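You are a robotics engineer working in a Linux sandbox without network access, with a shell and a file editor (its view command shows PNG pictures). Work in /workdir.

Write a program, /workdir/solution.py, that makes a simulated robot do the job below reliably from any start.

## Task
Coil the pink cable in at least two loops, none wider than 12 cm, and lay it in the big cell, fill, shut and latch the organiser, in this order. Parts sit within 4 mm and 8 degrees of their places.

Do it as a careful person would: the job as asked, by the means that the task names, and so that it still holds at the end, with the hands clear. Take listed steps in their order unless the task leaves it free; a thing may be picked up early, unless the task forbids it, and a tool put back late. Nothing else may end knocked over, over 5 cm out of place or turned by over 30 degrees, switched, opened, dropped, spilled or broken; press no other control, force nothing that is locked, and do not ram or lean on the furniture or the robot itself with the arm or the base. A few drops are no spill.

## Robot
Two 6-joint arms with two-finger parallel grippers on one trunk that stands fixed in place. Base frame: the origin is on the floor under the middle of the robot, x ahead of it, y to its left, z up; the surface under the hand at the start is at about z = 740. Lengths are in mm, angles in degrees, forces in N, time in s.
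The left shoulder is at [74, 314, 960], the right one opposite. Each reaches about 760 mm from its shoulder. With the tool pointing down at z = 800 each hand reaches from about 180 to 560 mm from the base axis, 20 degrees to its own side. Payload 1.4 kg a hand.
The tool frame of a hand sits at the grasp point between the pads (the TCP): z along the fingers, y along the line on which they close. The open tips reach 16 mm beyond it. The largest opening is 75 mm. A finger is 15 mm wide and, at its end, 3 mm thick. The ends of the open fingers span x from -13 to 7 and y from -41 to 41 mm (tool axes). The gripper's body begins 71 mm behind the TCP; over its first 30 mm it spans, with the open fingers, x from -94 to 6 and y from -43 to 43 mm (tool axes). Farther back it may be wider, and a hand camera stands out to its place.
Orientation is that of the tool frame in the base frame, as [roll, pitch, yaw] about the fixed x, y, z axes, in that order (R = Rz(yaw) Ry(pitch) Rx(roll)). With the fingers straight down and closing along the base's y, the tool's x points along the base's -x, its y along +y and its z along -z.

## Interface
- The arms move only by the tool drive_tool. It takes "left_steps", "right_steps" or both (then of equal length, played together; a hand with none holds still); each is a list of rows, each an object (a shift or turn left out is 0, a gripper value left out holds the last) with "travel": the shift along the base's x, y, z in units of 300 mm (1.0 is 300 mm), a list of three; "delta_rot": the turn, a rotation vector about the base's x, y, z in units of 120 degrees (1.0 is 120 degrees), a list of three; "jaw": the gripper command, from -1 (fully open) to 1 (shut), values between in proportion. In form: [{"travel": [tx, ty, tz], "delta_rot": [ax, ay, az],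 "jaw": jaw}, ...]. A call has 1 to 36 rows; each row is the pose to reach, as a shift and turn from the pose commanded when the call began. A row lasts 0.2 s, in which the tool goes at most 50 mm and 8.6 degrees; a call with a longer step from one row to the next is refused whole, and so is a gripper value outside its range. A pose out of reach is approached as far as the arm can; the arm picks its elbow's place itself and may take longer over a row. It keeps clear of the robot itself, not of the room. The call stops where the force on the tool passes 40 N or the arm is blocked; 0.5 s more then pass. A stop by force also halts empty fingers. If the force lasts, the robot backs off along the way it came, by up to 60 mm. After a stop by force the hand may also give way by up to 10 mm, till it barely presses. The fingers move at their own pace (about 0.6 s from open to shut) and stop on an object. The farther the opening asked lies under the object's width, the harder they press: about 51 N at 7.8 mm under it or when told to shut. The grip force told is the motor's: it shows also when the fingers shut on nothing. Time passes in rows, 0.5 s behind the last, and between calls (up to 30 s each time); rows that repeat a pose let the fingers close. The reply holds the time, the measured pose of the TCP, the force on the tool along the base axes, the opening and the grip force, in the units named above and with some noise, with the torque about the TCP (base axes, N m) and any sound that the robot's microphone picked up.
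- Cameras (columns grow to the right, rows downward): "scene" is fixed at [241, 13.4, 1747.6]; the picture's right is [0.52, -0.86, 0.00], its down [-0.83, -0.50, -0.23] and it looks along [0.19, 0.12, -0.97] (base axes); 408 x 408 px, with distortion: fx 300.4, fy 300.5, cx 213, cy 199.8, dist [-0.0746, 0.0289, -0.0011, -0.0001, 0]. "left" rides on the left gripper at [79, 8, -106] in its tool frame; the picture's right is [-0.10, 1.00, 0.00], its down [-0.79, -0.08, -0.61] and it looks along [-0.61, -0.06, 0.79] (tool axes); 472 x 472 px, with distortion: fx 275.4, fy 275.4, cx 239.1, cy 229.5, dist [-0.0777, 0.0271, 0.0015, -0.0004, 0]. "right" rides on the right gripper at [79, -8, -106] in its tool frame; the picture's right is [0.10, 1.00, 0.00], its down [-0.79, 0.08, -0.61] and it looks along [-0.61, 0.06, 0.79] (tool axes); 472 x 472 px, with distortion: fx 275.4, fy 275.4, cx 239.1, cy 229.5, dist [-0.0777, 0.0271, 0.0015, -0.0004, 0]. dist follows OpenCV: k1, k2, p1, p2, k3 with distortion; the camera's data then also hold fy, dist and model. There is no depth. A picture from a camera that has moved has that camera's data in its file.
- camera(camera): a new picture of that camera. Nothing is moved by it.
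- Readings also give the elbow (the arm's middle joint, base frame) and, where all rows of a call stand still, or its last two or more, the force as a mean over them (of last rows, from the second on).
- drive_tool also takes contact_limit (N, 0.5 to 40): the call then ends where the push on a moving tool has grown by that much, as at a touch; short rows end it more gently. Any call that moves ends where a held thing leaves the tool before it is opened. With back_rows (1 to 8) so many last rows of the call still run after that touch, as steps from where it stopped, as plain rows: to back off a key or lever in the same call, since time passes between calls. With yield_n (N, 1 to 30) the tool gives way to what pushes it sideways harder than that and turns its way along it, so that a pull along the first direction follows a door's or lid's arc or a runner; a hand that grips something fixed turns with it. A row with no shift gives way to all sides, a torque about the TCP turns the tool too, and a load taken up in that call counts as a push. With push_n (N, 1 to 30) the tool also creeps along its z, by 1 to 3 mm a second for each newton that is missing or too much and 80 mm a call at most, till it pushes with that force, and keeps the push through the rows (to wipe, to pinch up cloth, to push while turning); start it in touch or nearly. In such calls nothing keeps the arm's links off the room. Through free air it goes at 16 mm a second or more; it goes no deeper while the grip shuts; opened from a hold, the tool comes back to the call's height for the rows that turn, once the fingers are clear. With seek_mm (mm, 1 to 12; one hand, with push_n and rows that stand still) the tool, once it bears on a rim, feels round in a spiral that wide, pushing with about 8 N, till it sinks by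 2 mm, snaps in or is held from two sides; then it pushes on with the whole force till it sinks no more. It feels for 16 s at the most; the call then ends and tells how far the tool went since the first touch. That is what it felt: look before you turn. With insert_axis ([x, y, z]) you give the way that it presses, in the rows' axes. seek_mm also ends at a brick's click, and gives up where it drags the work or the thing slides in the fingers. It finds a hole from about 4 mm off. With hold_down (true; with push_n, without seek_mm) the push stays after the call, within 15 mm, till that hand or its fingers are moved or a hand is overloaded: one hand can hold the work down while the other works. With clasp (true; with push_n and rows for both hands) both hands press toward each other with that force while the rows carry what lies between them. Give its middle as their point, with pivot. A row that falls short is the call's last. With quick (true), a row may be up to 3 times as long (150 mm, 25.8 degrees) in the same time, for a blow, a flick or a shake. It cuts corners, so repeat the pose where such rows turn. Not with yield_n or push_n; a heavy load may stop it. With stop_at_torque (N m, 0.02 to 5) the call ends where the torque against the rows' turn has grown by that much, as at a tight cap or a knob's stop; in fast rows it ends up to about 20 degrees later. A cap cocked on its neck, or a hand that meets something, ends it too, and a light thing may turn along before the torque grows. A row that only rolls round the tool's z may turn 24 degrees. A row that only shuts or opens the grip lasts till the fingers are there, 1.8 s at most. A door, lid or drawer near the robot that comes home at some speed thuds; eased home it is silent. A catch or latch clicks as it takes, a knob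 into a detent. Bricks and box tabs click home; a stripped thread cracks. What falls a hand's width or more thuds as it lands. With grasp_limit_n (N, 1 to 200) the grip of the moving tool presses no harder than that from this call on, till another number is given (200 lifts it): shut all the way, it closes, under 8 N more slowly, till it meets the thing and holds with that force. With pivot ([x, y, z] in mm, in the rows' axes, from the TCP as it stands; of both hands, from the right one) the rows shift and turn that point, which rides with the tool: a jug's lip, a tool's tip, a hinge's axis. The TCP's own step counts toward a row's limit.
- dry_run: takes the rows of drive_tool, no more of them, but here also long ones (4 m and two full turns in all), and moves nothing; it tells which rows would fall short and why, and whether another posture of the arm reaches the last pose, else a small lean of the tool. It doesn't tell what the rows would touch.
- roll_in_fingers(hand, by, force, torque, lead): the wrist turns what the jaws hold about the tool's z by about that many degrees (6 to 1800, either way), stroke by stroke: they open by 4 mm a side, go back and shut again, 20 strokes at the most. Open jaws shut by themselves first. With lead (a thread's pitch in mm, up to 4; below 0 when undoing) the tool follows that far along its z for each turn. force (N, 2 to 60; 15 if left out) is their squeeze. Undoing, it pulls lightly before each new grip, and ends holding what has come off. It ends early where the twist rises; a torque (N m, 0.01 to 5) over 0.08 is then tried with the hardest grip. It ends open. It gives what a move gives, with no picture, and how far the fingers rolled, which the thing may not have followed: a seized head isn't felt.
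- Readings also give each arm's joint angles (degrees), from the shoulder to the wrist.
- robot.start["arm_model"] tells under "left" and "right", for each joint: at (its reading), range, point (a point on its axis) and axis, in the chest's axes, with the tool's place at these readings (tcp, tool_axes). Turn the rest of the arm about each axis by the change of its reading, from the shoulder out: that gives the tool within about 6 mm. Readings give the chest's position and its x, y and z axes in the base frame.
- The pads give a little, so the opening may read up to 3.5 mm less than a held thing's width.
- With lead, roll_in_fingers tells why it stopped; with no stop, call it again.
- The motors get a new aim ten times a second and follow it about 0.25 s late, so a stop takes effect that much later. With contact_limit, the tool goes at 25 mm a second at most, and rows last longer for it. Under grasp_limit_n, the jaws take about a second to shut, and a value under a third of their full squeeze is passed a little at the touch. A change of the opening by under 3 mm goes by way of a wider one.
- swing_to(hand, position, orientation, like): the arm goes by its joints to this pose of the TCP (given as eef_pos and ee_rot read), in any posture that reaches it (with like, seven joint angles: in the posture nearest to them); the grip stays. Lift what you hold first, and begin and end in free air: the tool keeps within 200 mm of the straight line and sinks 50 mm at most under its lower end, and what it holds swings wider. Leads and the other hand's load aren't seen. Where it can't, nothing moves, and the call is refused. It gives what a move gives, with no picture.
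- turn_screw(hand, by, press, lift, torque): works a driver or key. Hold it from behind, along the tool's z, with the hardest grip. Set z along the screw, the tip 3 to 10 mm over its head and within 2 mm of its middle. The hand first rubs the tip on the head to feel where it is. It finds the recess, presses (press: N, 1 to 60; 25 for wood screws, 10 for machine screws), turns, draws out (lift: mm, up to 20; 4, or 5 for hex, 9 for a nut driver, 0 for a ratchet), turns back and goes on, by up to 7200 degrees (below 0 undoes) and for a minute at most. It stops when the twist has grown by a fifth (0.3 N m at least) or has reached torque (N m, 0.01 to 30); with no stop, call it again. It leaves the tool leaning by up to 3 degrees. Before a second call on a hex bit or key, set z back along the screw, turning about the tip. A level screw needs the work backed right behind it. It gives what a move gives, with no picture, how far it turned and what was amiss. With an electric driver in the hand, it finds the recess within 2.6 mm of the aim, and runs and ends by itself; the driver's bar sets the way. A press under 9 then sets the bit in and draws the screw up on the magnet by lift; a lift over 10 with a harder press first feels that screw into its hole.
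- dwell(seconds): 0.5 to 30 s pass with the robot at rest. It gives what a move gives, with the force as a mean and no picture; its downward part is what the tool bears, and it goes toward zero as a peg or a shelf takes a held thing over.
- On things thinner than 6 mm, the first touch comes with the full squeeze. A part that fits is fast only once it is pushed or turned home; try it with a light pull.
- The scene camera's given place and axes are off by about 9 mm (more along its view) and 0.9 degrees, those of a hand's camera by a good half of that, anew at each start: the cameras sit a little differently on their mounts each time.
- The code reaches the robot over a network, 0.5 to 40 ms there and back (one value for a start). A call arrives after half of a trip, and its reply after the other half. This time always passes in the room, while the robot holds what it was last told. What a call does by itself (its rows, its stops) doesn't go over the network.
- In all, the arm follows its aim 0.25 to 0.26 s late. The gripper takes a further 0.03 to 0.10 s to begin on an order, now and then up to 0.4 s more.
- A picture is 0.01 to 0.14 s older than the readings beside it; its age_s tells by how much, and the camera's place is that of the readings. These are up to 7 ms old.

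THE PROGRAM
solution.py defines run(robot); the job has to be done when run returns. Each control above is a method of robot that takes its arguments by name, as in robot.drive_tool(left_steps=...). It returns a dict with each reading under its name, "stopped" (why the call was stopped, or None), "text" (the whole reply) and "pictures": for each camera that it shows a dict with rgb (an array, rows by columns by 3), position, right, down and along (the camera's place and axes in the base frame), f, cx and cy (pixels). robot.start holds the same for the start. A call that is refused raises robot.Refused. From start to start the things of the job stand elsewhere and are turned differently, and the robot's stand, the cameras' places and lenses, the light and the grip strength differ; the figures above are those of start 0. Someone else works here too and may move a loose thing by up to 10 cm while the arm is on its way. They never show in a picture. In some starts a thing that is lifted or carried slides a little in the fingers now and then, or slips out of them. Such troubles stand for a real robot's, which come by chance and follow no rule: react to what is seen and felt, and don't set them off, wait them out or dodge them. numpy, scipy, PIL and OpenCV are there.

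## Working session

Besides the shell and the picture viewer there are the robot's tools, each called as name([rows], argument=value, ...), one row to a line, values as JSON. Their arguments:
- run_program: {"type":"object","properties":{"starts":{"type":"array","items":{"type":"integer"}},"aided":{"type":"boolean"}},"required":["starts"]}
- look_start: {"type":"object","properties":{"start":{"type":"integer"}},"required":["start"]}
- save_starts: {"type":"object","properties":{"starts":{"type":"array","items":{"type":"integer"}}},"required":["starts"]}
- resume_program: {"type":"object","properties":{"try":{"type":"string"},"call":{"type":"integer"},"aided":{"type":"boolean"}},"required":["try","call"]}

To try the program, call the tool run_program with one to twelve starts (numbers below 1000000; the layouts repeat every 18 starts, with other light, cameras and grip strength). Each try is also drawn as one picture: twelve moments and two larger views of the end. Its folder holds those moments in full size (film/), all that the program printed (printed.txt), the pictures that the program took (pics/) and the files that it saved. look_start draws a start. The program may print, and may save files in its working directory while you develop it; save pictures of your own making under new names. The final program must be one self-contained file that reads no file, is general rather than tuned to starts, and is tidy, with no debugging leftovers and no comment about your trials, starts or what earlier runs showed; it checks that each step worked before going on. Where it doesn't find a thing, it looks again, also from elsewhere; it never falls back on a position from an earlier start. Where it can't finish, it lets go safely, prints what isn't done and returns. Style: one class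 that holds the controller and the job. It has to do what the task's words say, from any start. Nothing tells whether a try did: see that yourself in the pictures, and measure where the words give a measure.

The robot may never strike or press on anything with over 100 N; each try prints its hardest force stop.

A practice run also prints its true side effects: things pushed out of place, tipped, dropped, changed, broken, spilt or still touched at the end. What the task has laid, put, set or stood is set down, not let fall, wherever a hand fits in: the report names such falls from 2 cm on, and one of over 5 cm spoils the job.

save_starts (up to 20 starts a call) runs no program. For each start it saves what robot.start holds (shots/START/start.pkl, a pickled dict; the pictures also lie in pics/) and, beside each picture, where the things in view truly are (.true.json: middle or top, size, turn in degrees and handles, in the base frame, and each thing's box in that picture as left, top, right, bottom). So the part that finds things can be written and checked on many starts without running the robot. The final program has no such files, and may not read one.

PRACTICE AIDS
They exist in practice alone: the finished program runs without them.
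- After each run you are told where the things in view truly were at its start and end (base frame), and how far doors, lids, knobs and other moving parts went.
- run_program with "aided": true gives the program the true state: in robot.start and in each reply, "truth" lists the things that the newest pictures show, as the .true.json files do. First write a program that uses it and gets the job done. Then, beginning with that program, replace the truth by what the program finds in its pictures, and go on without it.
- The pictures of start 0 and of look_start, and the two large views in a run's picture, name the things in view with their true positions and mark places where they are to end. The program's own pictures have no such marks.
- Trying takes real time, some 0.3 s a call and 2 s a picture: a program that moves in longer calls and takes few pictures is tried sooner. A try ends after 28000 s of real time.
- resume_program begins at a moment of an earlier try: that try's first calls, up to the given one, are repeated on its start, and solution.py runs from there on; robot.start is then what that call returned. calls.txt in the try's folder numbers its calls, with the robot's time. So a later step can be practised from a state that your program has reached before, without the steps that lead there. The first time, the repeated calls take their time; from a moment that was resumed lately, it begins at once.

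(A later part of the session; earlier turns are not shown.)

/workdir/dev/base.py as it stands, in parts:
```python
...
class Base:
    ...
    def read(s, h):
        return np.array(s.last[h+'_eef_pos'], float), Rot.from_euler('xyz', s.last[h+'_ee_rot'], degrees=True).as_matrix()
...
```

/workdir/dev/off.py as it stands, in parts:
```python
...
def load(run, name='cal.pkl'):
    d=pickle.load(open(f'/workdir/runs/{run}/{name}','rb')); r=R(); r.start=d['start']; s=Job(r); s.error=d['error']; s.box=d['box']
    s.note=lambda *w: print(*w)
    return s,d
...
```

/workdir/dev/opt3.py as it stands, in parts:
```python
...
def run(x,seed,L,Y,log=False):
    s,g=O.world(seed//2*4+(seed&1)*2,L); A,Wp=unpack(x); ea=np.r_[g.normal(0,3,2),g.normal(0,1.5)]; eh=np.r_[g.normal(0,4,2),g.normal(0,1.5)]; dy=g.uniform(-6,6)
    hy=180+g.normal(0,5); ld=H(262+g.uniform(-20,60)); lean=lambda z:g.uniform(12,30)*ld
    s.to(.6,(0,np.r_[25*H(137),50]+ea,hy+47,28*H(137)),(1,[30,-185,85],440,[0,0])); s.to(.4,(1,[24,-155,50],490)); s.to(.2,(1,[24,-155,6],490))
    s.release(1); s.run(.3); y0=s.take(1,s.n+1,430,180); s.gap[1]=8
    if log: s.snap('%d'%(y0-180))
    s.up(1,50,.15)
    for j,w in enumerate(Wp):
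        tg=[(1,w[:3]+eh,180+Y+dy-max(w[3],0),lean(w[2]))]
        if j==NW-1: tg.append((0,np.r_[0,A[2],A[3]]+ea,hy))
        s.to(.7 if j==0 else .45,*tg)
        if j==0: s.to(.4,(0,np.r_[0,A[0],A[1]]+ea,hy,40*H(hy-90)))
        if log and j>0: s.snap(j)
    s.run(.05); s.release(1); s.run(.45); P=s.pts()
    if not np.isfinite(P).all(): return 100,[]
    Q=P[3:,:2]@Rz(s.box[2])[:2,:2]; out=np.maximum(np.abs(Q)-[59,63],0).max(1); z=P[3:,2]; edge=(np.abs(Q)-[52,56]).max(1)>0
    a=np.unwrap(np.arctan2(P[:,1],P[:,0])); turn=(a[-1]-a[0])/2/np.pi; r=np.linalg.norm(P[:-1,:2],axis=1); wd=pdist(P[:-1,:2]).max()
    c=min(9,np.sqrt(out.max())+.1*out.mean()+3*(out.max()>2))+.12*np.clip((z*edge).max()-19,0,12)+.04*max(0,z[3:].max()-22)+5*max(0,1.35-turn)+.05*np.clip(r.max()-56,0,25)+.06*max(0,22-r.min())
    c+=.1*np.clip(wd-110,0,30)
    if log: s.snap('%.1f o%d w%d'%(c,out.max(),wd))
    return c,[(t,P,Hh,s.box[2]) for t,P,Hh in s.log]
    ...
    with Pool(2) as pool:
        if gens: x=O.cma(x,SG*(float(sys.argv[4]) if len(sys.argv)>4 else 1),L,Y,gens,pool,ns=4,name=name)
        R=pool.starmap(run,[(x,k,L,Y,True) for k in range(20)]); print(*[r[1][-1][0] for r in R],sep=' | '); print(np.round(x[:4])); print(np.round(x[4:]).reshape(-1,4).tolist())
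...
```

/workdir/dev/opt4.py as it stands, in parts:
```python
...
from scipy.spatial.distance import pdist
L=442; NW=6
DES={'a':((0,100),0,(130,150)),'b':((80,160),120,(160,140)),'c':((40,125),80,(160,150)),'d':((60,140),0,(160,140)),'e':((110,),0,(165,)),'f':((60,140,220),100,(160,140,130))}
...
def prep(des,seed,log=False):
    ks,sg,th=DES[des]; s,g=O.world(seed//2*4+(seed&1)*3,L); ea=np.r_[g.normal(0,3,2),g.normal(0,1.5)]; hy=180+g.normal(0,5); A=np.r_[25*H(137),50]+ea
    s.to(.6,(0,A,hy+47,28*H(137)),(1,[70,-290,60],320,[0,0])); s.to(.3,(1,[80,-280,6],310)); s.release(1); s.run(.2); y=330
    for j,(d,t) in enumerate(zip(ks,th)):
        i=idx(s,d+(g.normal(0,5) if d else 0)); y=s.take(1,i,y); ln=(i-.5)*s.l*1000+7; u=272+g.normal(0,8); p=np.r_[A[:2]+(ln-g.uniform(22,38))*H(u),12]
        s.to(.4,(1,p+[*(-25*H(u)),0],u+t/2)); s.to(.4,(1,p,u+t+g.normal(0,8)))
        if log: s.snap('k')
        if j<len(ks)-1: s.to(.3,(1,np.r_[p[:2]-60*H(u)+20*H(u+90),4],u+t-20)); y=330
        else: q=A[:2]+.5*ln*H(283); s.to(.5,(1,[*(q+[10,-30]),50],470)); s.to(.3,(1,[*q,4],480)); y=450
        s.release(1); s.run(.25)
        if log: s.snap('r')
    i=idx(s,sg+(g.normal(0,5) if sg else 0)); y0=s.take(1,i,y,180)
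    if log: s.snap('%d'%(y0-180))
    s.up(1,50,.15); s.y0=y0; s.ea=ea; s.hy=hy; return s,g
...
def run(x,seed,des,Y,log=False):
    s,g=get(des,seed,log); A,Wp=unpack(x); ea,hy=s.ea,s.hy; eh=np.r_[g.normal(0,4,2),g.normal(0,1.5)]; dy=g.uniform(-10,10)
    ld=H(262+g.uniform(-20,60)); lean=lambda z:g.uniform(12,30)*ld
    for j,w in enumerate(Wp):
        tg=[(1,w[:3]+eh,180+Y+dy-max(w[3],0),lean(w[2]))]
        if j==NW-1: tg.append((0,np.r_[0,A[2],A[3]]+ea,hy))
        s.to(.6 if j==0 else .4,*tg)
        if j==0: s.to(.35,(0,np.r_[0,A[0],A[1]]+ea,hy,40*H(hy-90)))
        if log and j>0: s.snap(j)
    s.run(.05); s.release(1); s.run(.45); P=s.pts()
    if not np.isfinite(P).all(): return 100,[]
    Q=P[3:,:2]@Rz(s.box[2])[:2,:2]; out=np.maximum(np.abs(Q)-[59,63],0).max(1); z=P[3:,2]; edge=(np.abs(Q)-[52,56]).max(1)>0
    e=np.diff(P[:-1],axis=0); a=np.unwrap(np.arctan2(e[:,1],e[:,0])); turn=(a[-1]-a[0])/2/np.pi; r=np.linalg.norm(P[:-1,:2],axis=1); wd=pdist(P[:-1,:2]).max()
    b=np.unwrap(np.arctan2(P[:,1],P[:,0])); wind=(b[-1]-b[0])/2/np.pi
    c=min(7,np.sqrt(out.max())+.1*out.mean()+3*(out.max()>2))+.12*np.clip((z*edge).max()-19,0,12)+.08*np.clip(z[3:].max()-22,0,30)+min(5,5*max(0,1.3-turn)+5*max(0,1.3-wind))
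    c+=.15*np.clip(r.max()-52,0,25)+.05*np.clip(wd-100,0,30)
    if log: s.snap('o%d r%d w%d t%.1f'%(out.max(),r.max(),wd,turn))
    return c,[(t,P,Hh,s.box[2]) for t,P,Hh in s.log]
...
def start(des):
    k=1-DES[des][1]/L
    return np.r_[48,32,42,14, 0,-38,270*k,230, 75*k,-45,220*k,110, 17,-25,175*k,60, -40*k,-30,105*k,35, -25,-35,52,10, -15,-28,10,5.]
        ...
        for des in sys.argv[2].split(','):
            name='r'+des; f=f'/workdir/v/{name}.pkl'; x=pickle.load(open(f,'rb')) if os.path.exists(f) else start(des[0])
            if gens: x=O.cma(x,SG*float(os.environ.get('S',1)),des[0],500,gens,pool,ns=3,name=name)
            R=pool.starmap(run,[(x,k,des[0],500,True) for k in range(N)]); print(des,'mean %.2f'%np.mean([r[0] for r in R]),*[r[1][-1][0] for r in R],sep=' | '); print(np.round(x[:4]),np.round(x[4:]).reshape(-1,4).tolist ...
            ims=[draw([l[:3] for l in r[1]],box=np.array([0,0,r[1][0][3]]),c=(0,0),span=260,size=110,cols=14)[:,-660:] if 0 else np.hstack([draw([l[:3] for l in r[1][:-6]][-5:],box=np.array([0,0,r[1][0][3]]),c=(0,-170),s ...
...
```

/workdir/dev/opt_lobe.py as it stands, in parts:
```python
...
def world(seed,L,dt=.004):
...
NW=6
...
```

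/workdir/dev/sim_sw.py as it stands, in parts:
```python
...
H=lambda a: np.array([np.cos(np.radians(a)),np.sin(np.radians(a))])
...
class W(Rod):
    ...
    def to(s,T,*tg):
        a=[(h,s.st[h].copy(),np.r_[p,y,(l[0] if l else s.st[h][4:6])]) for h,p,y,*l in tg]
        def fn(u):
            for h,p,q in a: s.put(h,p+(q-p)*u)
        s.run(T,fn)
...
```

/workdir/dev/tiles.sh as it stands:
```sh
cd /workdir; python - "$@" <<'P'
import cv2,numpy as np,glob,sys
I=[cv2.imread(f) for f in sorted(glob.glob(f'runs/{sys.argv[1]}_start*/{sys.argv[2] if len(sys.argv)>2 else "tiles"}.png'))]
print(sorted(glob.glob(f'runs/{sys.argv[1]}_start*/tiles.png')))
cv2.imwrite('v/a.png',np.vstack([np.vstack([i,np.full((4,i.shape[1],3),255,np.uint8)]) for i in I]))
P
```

```bash
cd /workdir && ls runs | grep -E '^(048|049|050)' | tr '\n' ' '; ls runs/050_start0 runs/050_start0/pics | head -80; cat runs/050_start0/log.txt | cut -c1-170; cat dev/pics.py dev/l.sh
```

```text
048_start0 048_start10 048_start13 048_start2 048_start4 048_start6 048_start8 048_start9 049_start0 049_start10 049_start13 049_start14 049_start2 049_start4 049_start6 049_start7 049_start9 050_start0 050_start13 050_start20 050_start24 050_start27 050_start32 050_start7 runs/050_start0:
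cal.pkl
calls.txt
film
film.png
log.txt
pics
printed.txt
solution.py
state.pkl
tiles.png

runs/050_start0/pics:
000_left.json
000_left.png
000_right.json
000_right.png
000_scene.json
000_scene.png
005_left.json
005_left.png
007_left.json
007_left.png
009_left.json
009_left.png
012_left.json
012_left.png
014_left.json
014_left.png
016_left.json
016_left.png
019_left.json
019_left.png
021_left.json
021_left.png
025_right.json
025_right.png
027_right.json
027_right.png
029_right.json
029_right.png
031_right.json
031_right.png
036_right.json
036_right.png
038_right.json
038_right.png
040_right.json
040_right.png
042_right.json
042_right.png
059_right.json
059_right.png
061_right.json
061_right.png
064_right.json
064_right.png
066_right.json
066_right.png
070_left.json
070_left.png
072_left.json
072_left.png
083_right.json
083_right.png
085_right.json
085_right.png
098_scene.json
098_scene.png
102_right.json
102_right.png
105_right.json
105_right.png
118_right.json
118_right.png
121_right.json
121_right.png
132_right.json
132_right.png
134_right.json
33.3 box [391.6  98.6  10.1] [(33, 470), (32, 385), (29, 402), (27, 444), (30, 424), (31, 231), (32, 344), (35, 379), (30, 473), (29, 460), (29, 349)] [-0.5 -0.5  1.2  1.
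50.2 cable [ 587. -122.] 8 17 0 1
52.4 left grip (0, array([ -64.5, -253.1]), array([ 96., 276.,  12.]))
59.4 pinch left [ 327. -155.  742.] 28 lag [ 1.6 -3.   8. ] err [ 0.4 -0.2  4.2] 4 [1.5, -1.9, 5.5]
60.7 sweep [] (-84, -8, 0) (-135, 0, 0)
78.9 cable [ 615. -149.] -23 19 0 0
78.9 cable [ 583. -175.] -60 13 0 1
81.2 left grip (0, array([29.9,  4. ]), array([ 44.,  44., -12.]))
84.9 strand left [421.5 102.6] 44 0.7 [422.7 101.  788. ]
104.8 pinch right [ 595. -111.] 36 lag [3.2 1.  8. ] err [ 0.3 -0.2 -2.7] 8 [-1.6, -0.3, 3.5]
106.1 grip [ 203. -209.] -24 yaw -24 36 14.2
106.1 sweep [] (-24, 0, -8) (-85, 0, -24)
124.2 pinch right [ 583. -178.] 36 lag [3.2 0.6 8. ] err [ 0.6 -0.5  0.1] 4 [-1.9, -0.6, 3.0]
125.5 grip [ 191. -276.] -60 yaw -60 36 9.9
125.5 stroke 1 pointing 300 can 336
125.5 sweep [] (-60, -8, 8) (147, -8, 16)
133.7 turned to 507 [  45. -150.]
147.2 pinch right [467. -14.] 36 lag [1.7 1.8 8. ] err [1.3 0.3 0.7] 4 [-1.1, -1.3, 5.3]
148.6 grip [  75. -112.] 71 yaw 71 12 9.9
148.6 stroke 1 pointing 431 can 336
148.6 sweep [] (71, 0, 0) (147, 0, 0)
152.3 turned to 507 [  45. -150.]
167.2 pinch right [466. -18.] 36 lag [1.7 2.4 7.9] err [0.8 1.1 0.1] 4 [0.1, -0.2, 3.6]
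168.5 grip [  74. -116.] 79 yaw -81 -12 9.9
168.5 stroke 1 pointing 459 can 516
168.5 sweep [] (-81, 8, -16) (-72, 0, -16)
174.3 sweep [(27, -24, -40), (49, -32, -40)] (-72, 0, -24) (138, 0, -16)
187.4 laid 490
189.7 B True
204.7 pinch right [523. -93.] 36 lag [3.  0.8 8. ] err [ 1.9  0.7 -0.6] 4 [1.0, 1.0, 4.1]
206.1 grip [ 131. -191.] -57 yaw 123 0 14.5
206.1 stroke -1 pointing -57 can 268
206.1 sweep [] (123, 0, 0) (-81, 0, 0)
214.0 turned to -261 [  40. -160.]
228.7 pinch right [433. -58.] 36 lag [1.2 2.2 6.7] err [1.8 2.  0.6] 4 [-1.0, 0.9, 5.3]
230.1 grip [  41. -157.] 164 yaw 157 -12 15.9
230.1 stroke -1 pointing -203 can 448
230.1 sweep [] (157, -8, -24) (134, -8, -24)
235.0 sweep [] (134, -8, -24) (-73, 0, -16)
246.0 laid 457
248.2 A True
import glob,json,cv2,numpy as np,sys
def at(run,t,cam='left'):
    T=[float(l.split()[1]) for l in open(f'/workdir/runs/{run}/calls.txt') if l.split()[-1]=='camera']
    fs=[f for f in sorted(glob.glob(f'/workdir/runs/{run}/pics/*.png')) if not f.split('/')[-1].startswith('000')]
    return min([(abs(a-t),a,f) for a,f in zip(T,fs) if cam in f.split('/')[-1]])[1:]
def sheet(items,crop=(130,400,100,370),cols=5,zoom=1):
    ims=[]
    for run,t,cam in items:
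        a,f=at(run,t,cam); im=cv2.imread(f)[crop[0]:crop[1],crop[2]:crop[3]]; im=np.uint8(np.clip(im*(110/im.mean()),0,255)); im=cv2.resize(im,None,fx=zoom,fy=zoom,interpolation=cv2.INTER_CUBIC)
        cv2.putText(im,f'{run[9:]} {a:.0f}',(3,14),0,.5,(0,255,255),1); ims.append(im)
    ims+=[ims[0]*0]*(-len(ims)%cols)
    cv2.imwrite('/workdir/v/a.png',np.vstack([np.hstack(ims[k:k+cols]) for k in range(0,len(ims),cols)]))
cd /workdir; date; for d in runs/$1_*; do echo "== $d"; grep -v -e ' pinch [lr]' -e ' box' -e '^  *[~^]' -e 'sweep \[\]' $d/log.txt | sed 's/, /,/g; s/  */ /g' | cut -c1-${2:-170}; done; sh dev/tiles.sh $1 >/dev/null
```

```bash
cd /workdir && cat dev/tiles.sh; python - <<'E'
import cv2,numpy as np
ims=[cv2.imread(f'runs/{r}/tiles.png') for r in ['048_start8','049_start10','050_start0','050_start7','050_start24','050_start32','049_start4']]
cv2.imwrite('v/a.png',np.vstack(ims))
print([i.shape for i in ims])
E
cat v/opt4.log
```

```text
cd /workdir; python - "$@" <<'P'
import cv2,numpy as np,glob,sys
I=[cv2.imread(f) for f in sorted(glob.glob(f'runs/{sys.argv[1]}_start*/{sys.argv[2] if len(sys.argv)>2 else "tiles"}.png'))]
print(sorted(glob.glob(f'runs/{sys.argv[1]}_start*/tiles.png')))
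cv2.imwrite('v/a.png',np.vstack([np.vstack([i,np.full((4,i.shape[1],3),255,np.uint8)]) for i in I]))
P
[(160, 1920, 3), (160, 1920, 3), (160, 1920, 3), (320, 1920, 3), (320, 1920, 3), (160, 1920, 3), (320, 1920, 3)]
0 med 7.30 best 5.83 lim 0.00
WARNING: Nan, Inf or huge value in QACC at DOF 12. The simulation is unstable. Time = 20.1680.

1 med 8.95 best 4.54 lim 0.03
2 med 4.18 best 3.64 lim 0.20
WARNING: Nan, Inf or huge value in QACC at DOF 0. The simulation is unstable. Time = 12.5440.

3 med 8.79 best 4.85 lim 0.46
WARNING: Nan, Inf or huge value in QACC at DOF 0. The simulation is unstable. Time = 13.5120.

WARNING: Nan, Inf or huge value in QACC at DOF 3. The simulation is unstable. Time = 27.2600.

4 med 13.07 best 5.53 lim 0.32
WARNING: Nan, Inf or huge value in QACC at DOF 3. The simulation is unstable. Time = 19.9120.

5 med 11.43 best 7.66 lim 0.09
WARNING: Nan, Inf or huge value in QACC at DOF 0. The simulation is unstable. Time = 40.8040.

6 med 14.23 best 9.04 lim 0.03
WARNING: Nan, Inf or huge value in QACC at DOF 1. The simulation is unstable. Time = 20.1960.

WARNING: Nan, Inf or huge value in QACC at DOF 3. The simulation is unstable. Time = 20.1000.

7 med 9.40 best 6.20 lim 0.13
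8 med 9.40 best 3.83 lim 0.06
WARNING: Nan, Inf or huge value in QACC at DOF 11. The simulation is unstable. Time = 13.2720.

9 med 9.27 best 4.75 lim 0.18
```

View /workdir/v/a.png

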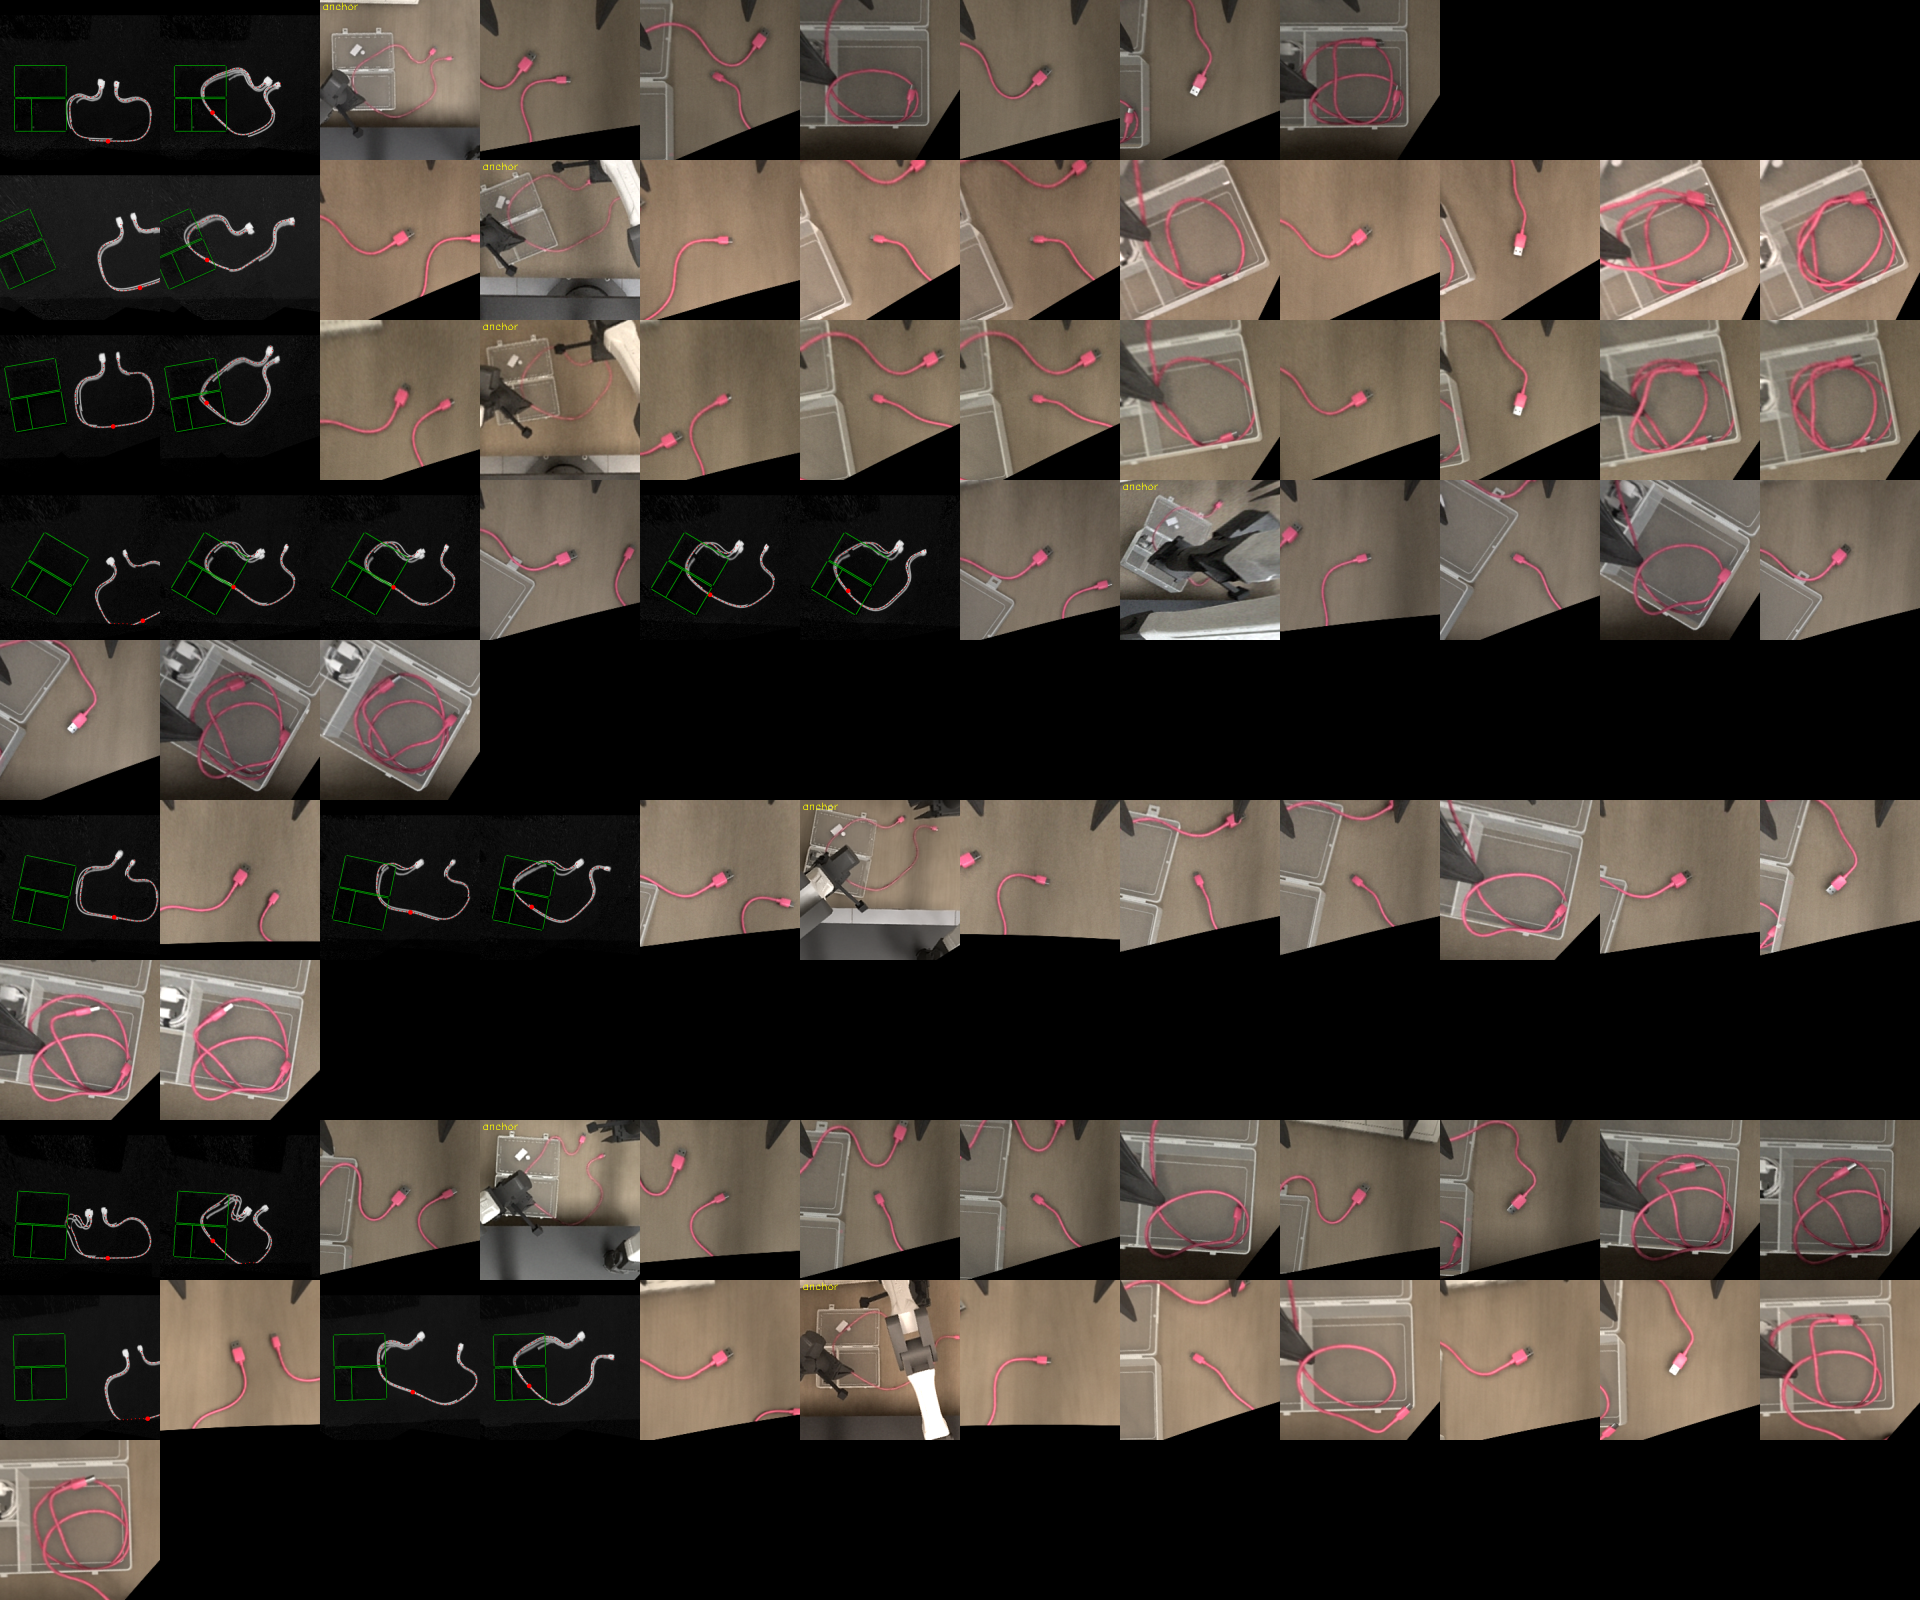

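```bash
cd /workdir && sleep 420; grep -v -e WARN -e '^$' v/opt4.log | tail -32 | cut -c1-420; grep -c WARN v/opt4.log
```

```text
10 med 12.03 best 7.79 lim 0.46
11 med 6.12 best 3.20 lim 0.00
12 med 9.76 best 6.14 lim 0.00
13 med 10.17 best 6.96 lim 0.13
14 med 9.39 best 2.96 lim 0.03
15 med 10.57 best 3.48 lim 0.04
16 med 5.15 best 3.21 lim 0.09
17 med 5.42 best 2.02 lim 0.03
18 med 12.12 best 11.63 lim 0.10
19 med 9.85 best 3.58 lim 0.01
20 med 12.19 best 11.84 lim 0.00
21 med 12.17 best 11.36 lim 0.00
22 med 9.18 best 4.88 lim 0.00
23 med 5.36 best 3.69 lim 0.03
24 med 14.79 best 10.97 lim 0.14
25 med 6.82 best 4.12 lim 0.22
26 med 7.27 best 3.41 lim 0.15
27 med 8.75 best 3.43 lim 0.16
28 med 7.53 best 4.19 lim 0.08
29 med 10.11 best 7.44 lim 0.27
30 med 8.03 best 4.26 lim 0.32
31 med 5.24 best 3.65 lim 0.23
32 med 8.79 best 6.05 lim 0.24
33 med 7.25 best 3.28 lim 0.08
34 med 7.02 best 2.60 lim 0.10
35 med 13.19 best 9.27 lim 0.20
36 med 5.85 best 3.08 lim 0.11
37 med 8.84 best 3.68 lim 0.12
38 med 10.05 best 5.61 lim 0.06
39 med 11.64 best 10.05 lim 0.06
f | mean 6.19 | o1 r60 w103 t1.7 | o4 r50 w89 t1.5 | o0 r55 w105 t1.4 | o0 r59 w100 t1.5 | o34 r73 w113 t1.4 | o0 r61 w100 t1.3 | o1 r62 w106 t1.4 | o1 r61 w102 t1.7 | o1 r70 w115 t1.4 | o0 r64 w105 t2.1 | o0 r65 w107 t1.6 | o0 r66 w114 t1.6 | o1 r73 w103 t1.5 | o9 r72 w100 t1.4 | o101 r144 w187 t1.2 | o0 r53 w96 t1.6
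[48. 34. 44. 19.] [[66.0, -48.0, 211.0, 292.0], [40.0, -23.0, 111.0, 63.0], [-13.0, -20.0, 153.0, -0.0], [-27.0, -28.0, 70.0, 14.0], [-34.0, -29.0, 73.0, 24.0], [-23.0, -16.0, 9.0, 0.0]]
45
```

```bash
cd /workdir; grep -A1 mean v/opt4.log | cut -c1-420; pgrep -f opt4 | wc -l; python -c "
import cv2,numpy as np
cv2.imwrite('v/a.png',np.vstack([cv2.imread('v/rc.png')[:165*5],cv2.imread('v/rf.png')[:165*5]]))"
```

```text
c | mean 3.97 | o1 r67 w111 t1.6 | o0 r60 w100 t1.5 | o1 r66 w109 t1.3 | o1 r67 w112 t1.4 | o1 r71 w114 t1.4 | o1 r64 w101 t1.6 | o0 r56 w103 t1.4 | o1 r71 w114 t1.6 | o1 r63 w112 t1.5 | o1 r68 w110 t1.6 | o1 r66 w101 t1.6 | o1 r72 w122 t1.4 | o1 r64 w105 t1.5 | o1 r65 w108 t1.5 | o1 r74 w115 t1.4 | o1 r66 w111 t1.6
[52. 30. 41. 18.] [[-18.0, -41.0, 224.0, 209.0], [71.0, -49.0, 177.0, 98.0], [33.0, -26.0, 96.0, 65.0], [-37.0, -21.0, 96.0, 17.0], [-1.0, -23.0, 32.0, 3.0], [-12.0, -29.0, 7.0, 13.0]]
--
f | mean 6.19 | o1 r60 w103 t1.7 | o4 r50 w89 t1.5 | o0 r55 w105 t1.4 | o0 r59 w100 t1.5 | o34 r73 w113 t1.4 | o0 r61 w100 t1.3 | o1 r62 w106 t1.4 | o1 r61 w102 t1.7 | o1 r70 w115 t1.4 | o0 r64 w105 t2.1 | o0 r65 w107 t1.6 | o0 r66 w114 t1.6 | o1 r73 w103 t1.5 | o9 r72 w100 t1.4 | o101 r144 w187 t1.2 | o0 r53 w96 t1.6
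[48. 34. 44. 19.] [[66.0, -48.0, 211.0, 292.0], [40.0, -23.0, 111.0, 63.0], [-13.0, -20.0, 153.0, -0.0], [-27.0, -28.0, 70.0, 14.0], [-34.0, -29.0, 73.0, 24.0], [-23.0, -16.0, 9.0, 0.0]]
0
```

View /workdir/v/a.png

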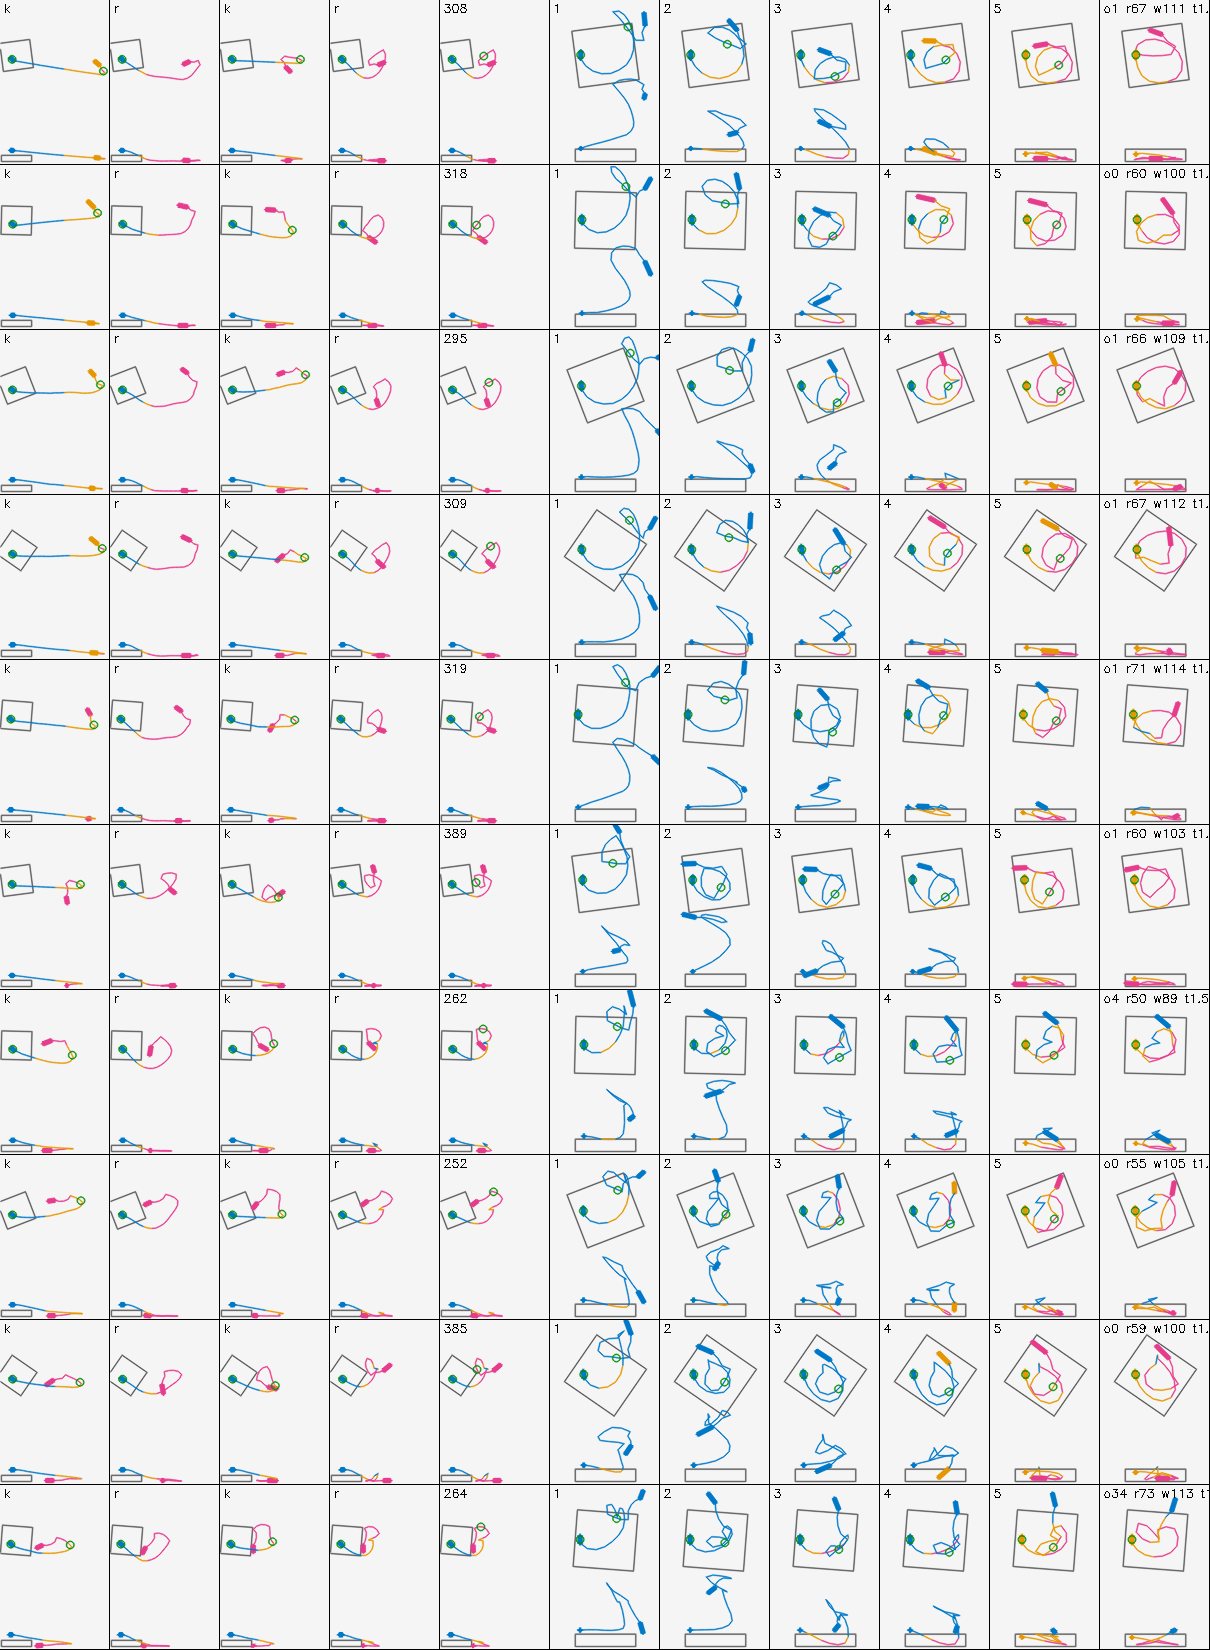

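```bash
cd /workdir && python - <<'E'
s=open('dev/opt4.py').read()
s=s.replace("L=442; NW=6","NW=6; LL={'B':(475,510),'A':(410,458)}")
s=s.replace("DES={","DES={'B':((40,125),80,(160,150)),'A':((40,125),80,(160,150)),")
s=s.replace("O.world(seed//2*4+(seed&1)*3,L)","O.world(seed*2+(des=='A'),LL[des][0])")
s=s.replace("s.to(.6,(0,A,hy+47,28*H(137))","s.to(.6,(0,A,hy+(47 if des=='B' else 15),28*H(137))")
s=s.replace("A=np.r_[25*H(137),50]+ea","A=np.r_[25*H(137) if des=='B' else 35*H(105),45]+ea")
s=s.replace("q=A[:2]+.5*ln*H(283)","q=A[:2]+(.55*ln+12+g.uniform(-10,20))*H(280+g.normal(0,6))").replace("50],470)","50],455)").replace("[*q,4],480)","[*q,4],470+g.normal(0,10))")
s=s.replace("k=1-DES[des][1]/L","return pickle.load(open('/workdir/v/rc.pkl','rb'))").replace("name='r'+des","name='s'+des").replace("des[0],500,gens","des[0],LL[des[0]][1],gens").replace("des[0],500,True","des[0],LL[des[0]][1],True").replace("ns=3,name","ns=4,name")
s=s.replace("s.to(.6 if j==0 else .4,*tg)","s.to(.7 if j==0 else .45,*tg)")
open('dev/opt5.py','w').write(s)
E
(N=24 R=6 S=.7 nohup nice python dev/opt5.py 36 B,A > v/opt5.log 2>&1 &); sleep 45; cat v/opt5.log | head; cat dev/ed.py dev/mk.sh; cat dev/t_w.py
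```

```text
0 med 7.74 best 4.46 lim 0.22
1 med 7.37 best 4.84 lim 0.21
WARNING: Nan, Inf or huge value in QACC at DOF 0. The simulation is unstable. Time = 21.1600.

WARNING: Nan, Inf or huge value in QACC at DOF 0. The simulation is unstable. Time = 21.1240.

2 med 9.34 best 5.89 lim 0.16
class Ed:
    def __init__(s,f='/workdir/dev/job.py'): s.f=f; s.t=open(f).read()
    def put(s,a,b,new=''):
        i=s.t.index(a); j=s.t.index(b,i); s.t=s.t[:i]+new+s.t[j:]
    def rep(s,a,b):
        assert a in s.t, a
        s.t=s.t.replace(a,b)
    def save(s): open(s.f,'w').write(s.t)
cd /workdir; cat dev/job.py dev/$1.py dev/hook.py > solution.py; python -m py_compile solution.py

def test(s, robot):
    s.views = []
    views = s.survey()
    start = {k: v for k, v in robot.start.items() if k != 'pictures'}
    pickle.dump(dict(views=views, error=s.error, box=s.box, start=start), open('cal.pkl', 'wb'))
    try:
        s.make_room(); s.snap('room')
        pickle.dump(dict(error=s.error, box=s.box, level=s.level), open('state.pkl', 'wb'))
        s.fill(); s.snap('fill')
        s.shut(); s.snap('shut')
        s.latch('left'); s.latch('right')
        s.park('right'); s.views.append(s.view_box('left')); s.show(s.views[-1], s.placed([33, 0, 0])[:2], 130, height=770); s.park('left')
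    finally:
        pickle.dump(dict(views=s.views, error=s.error, box=s.box, start=start), open('late.pkl', 'wb'))
```

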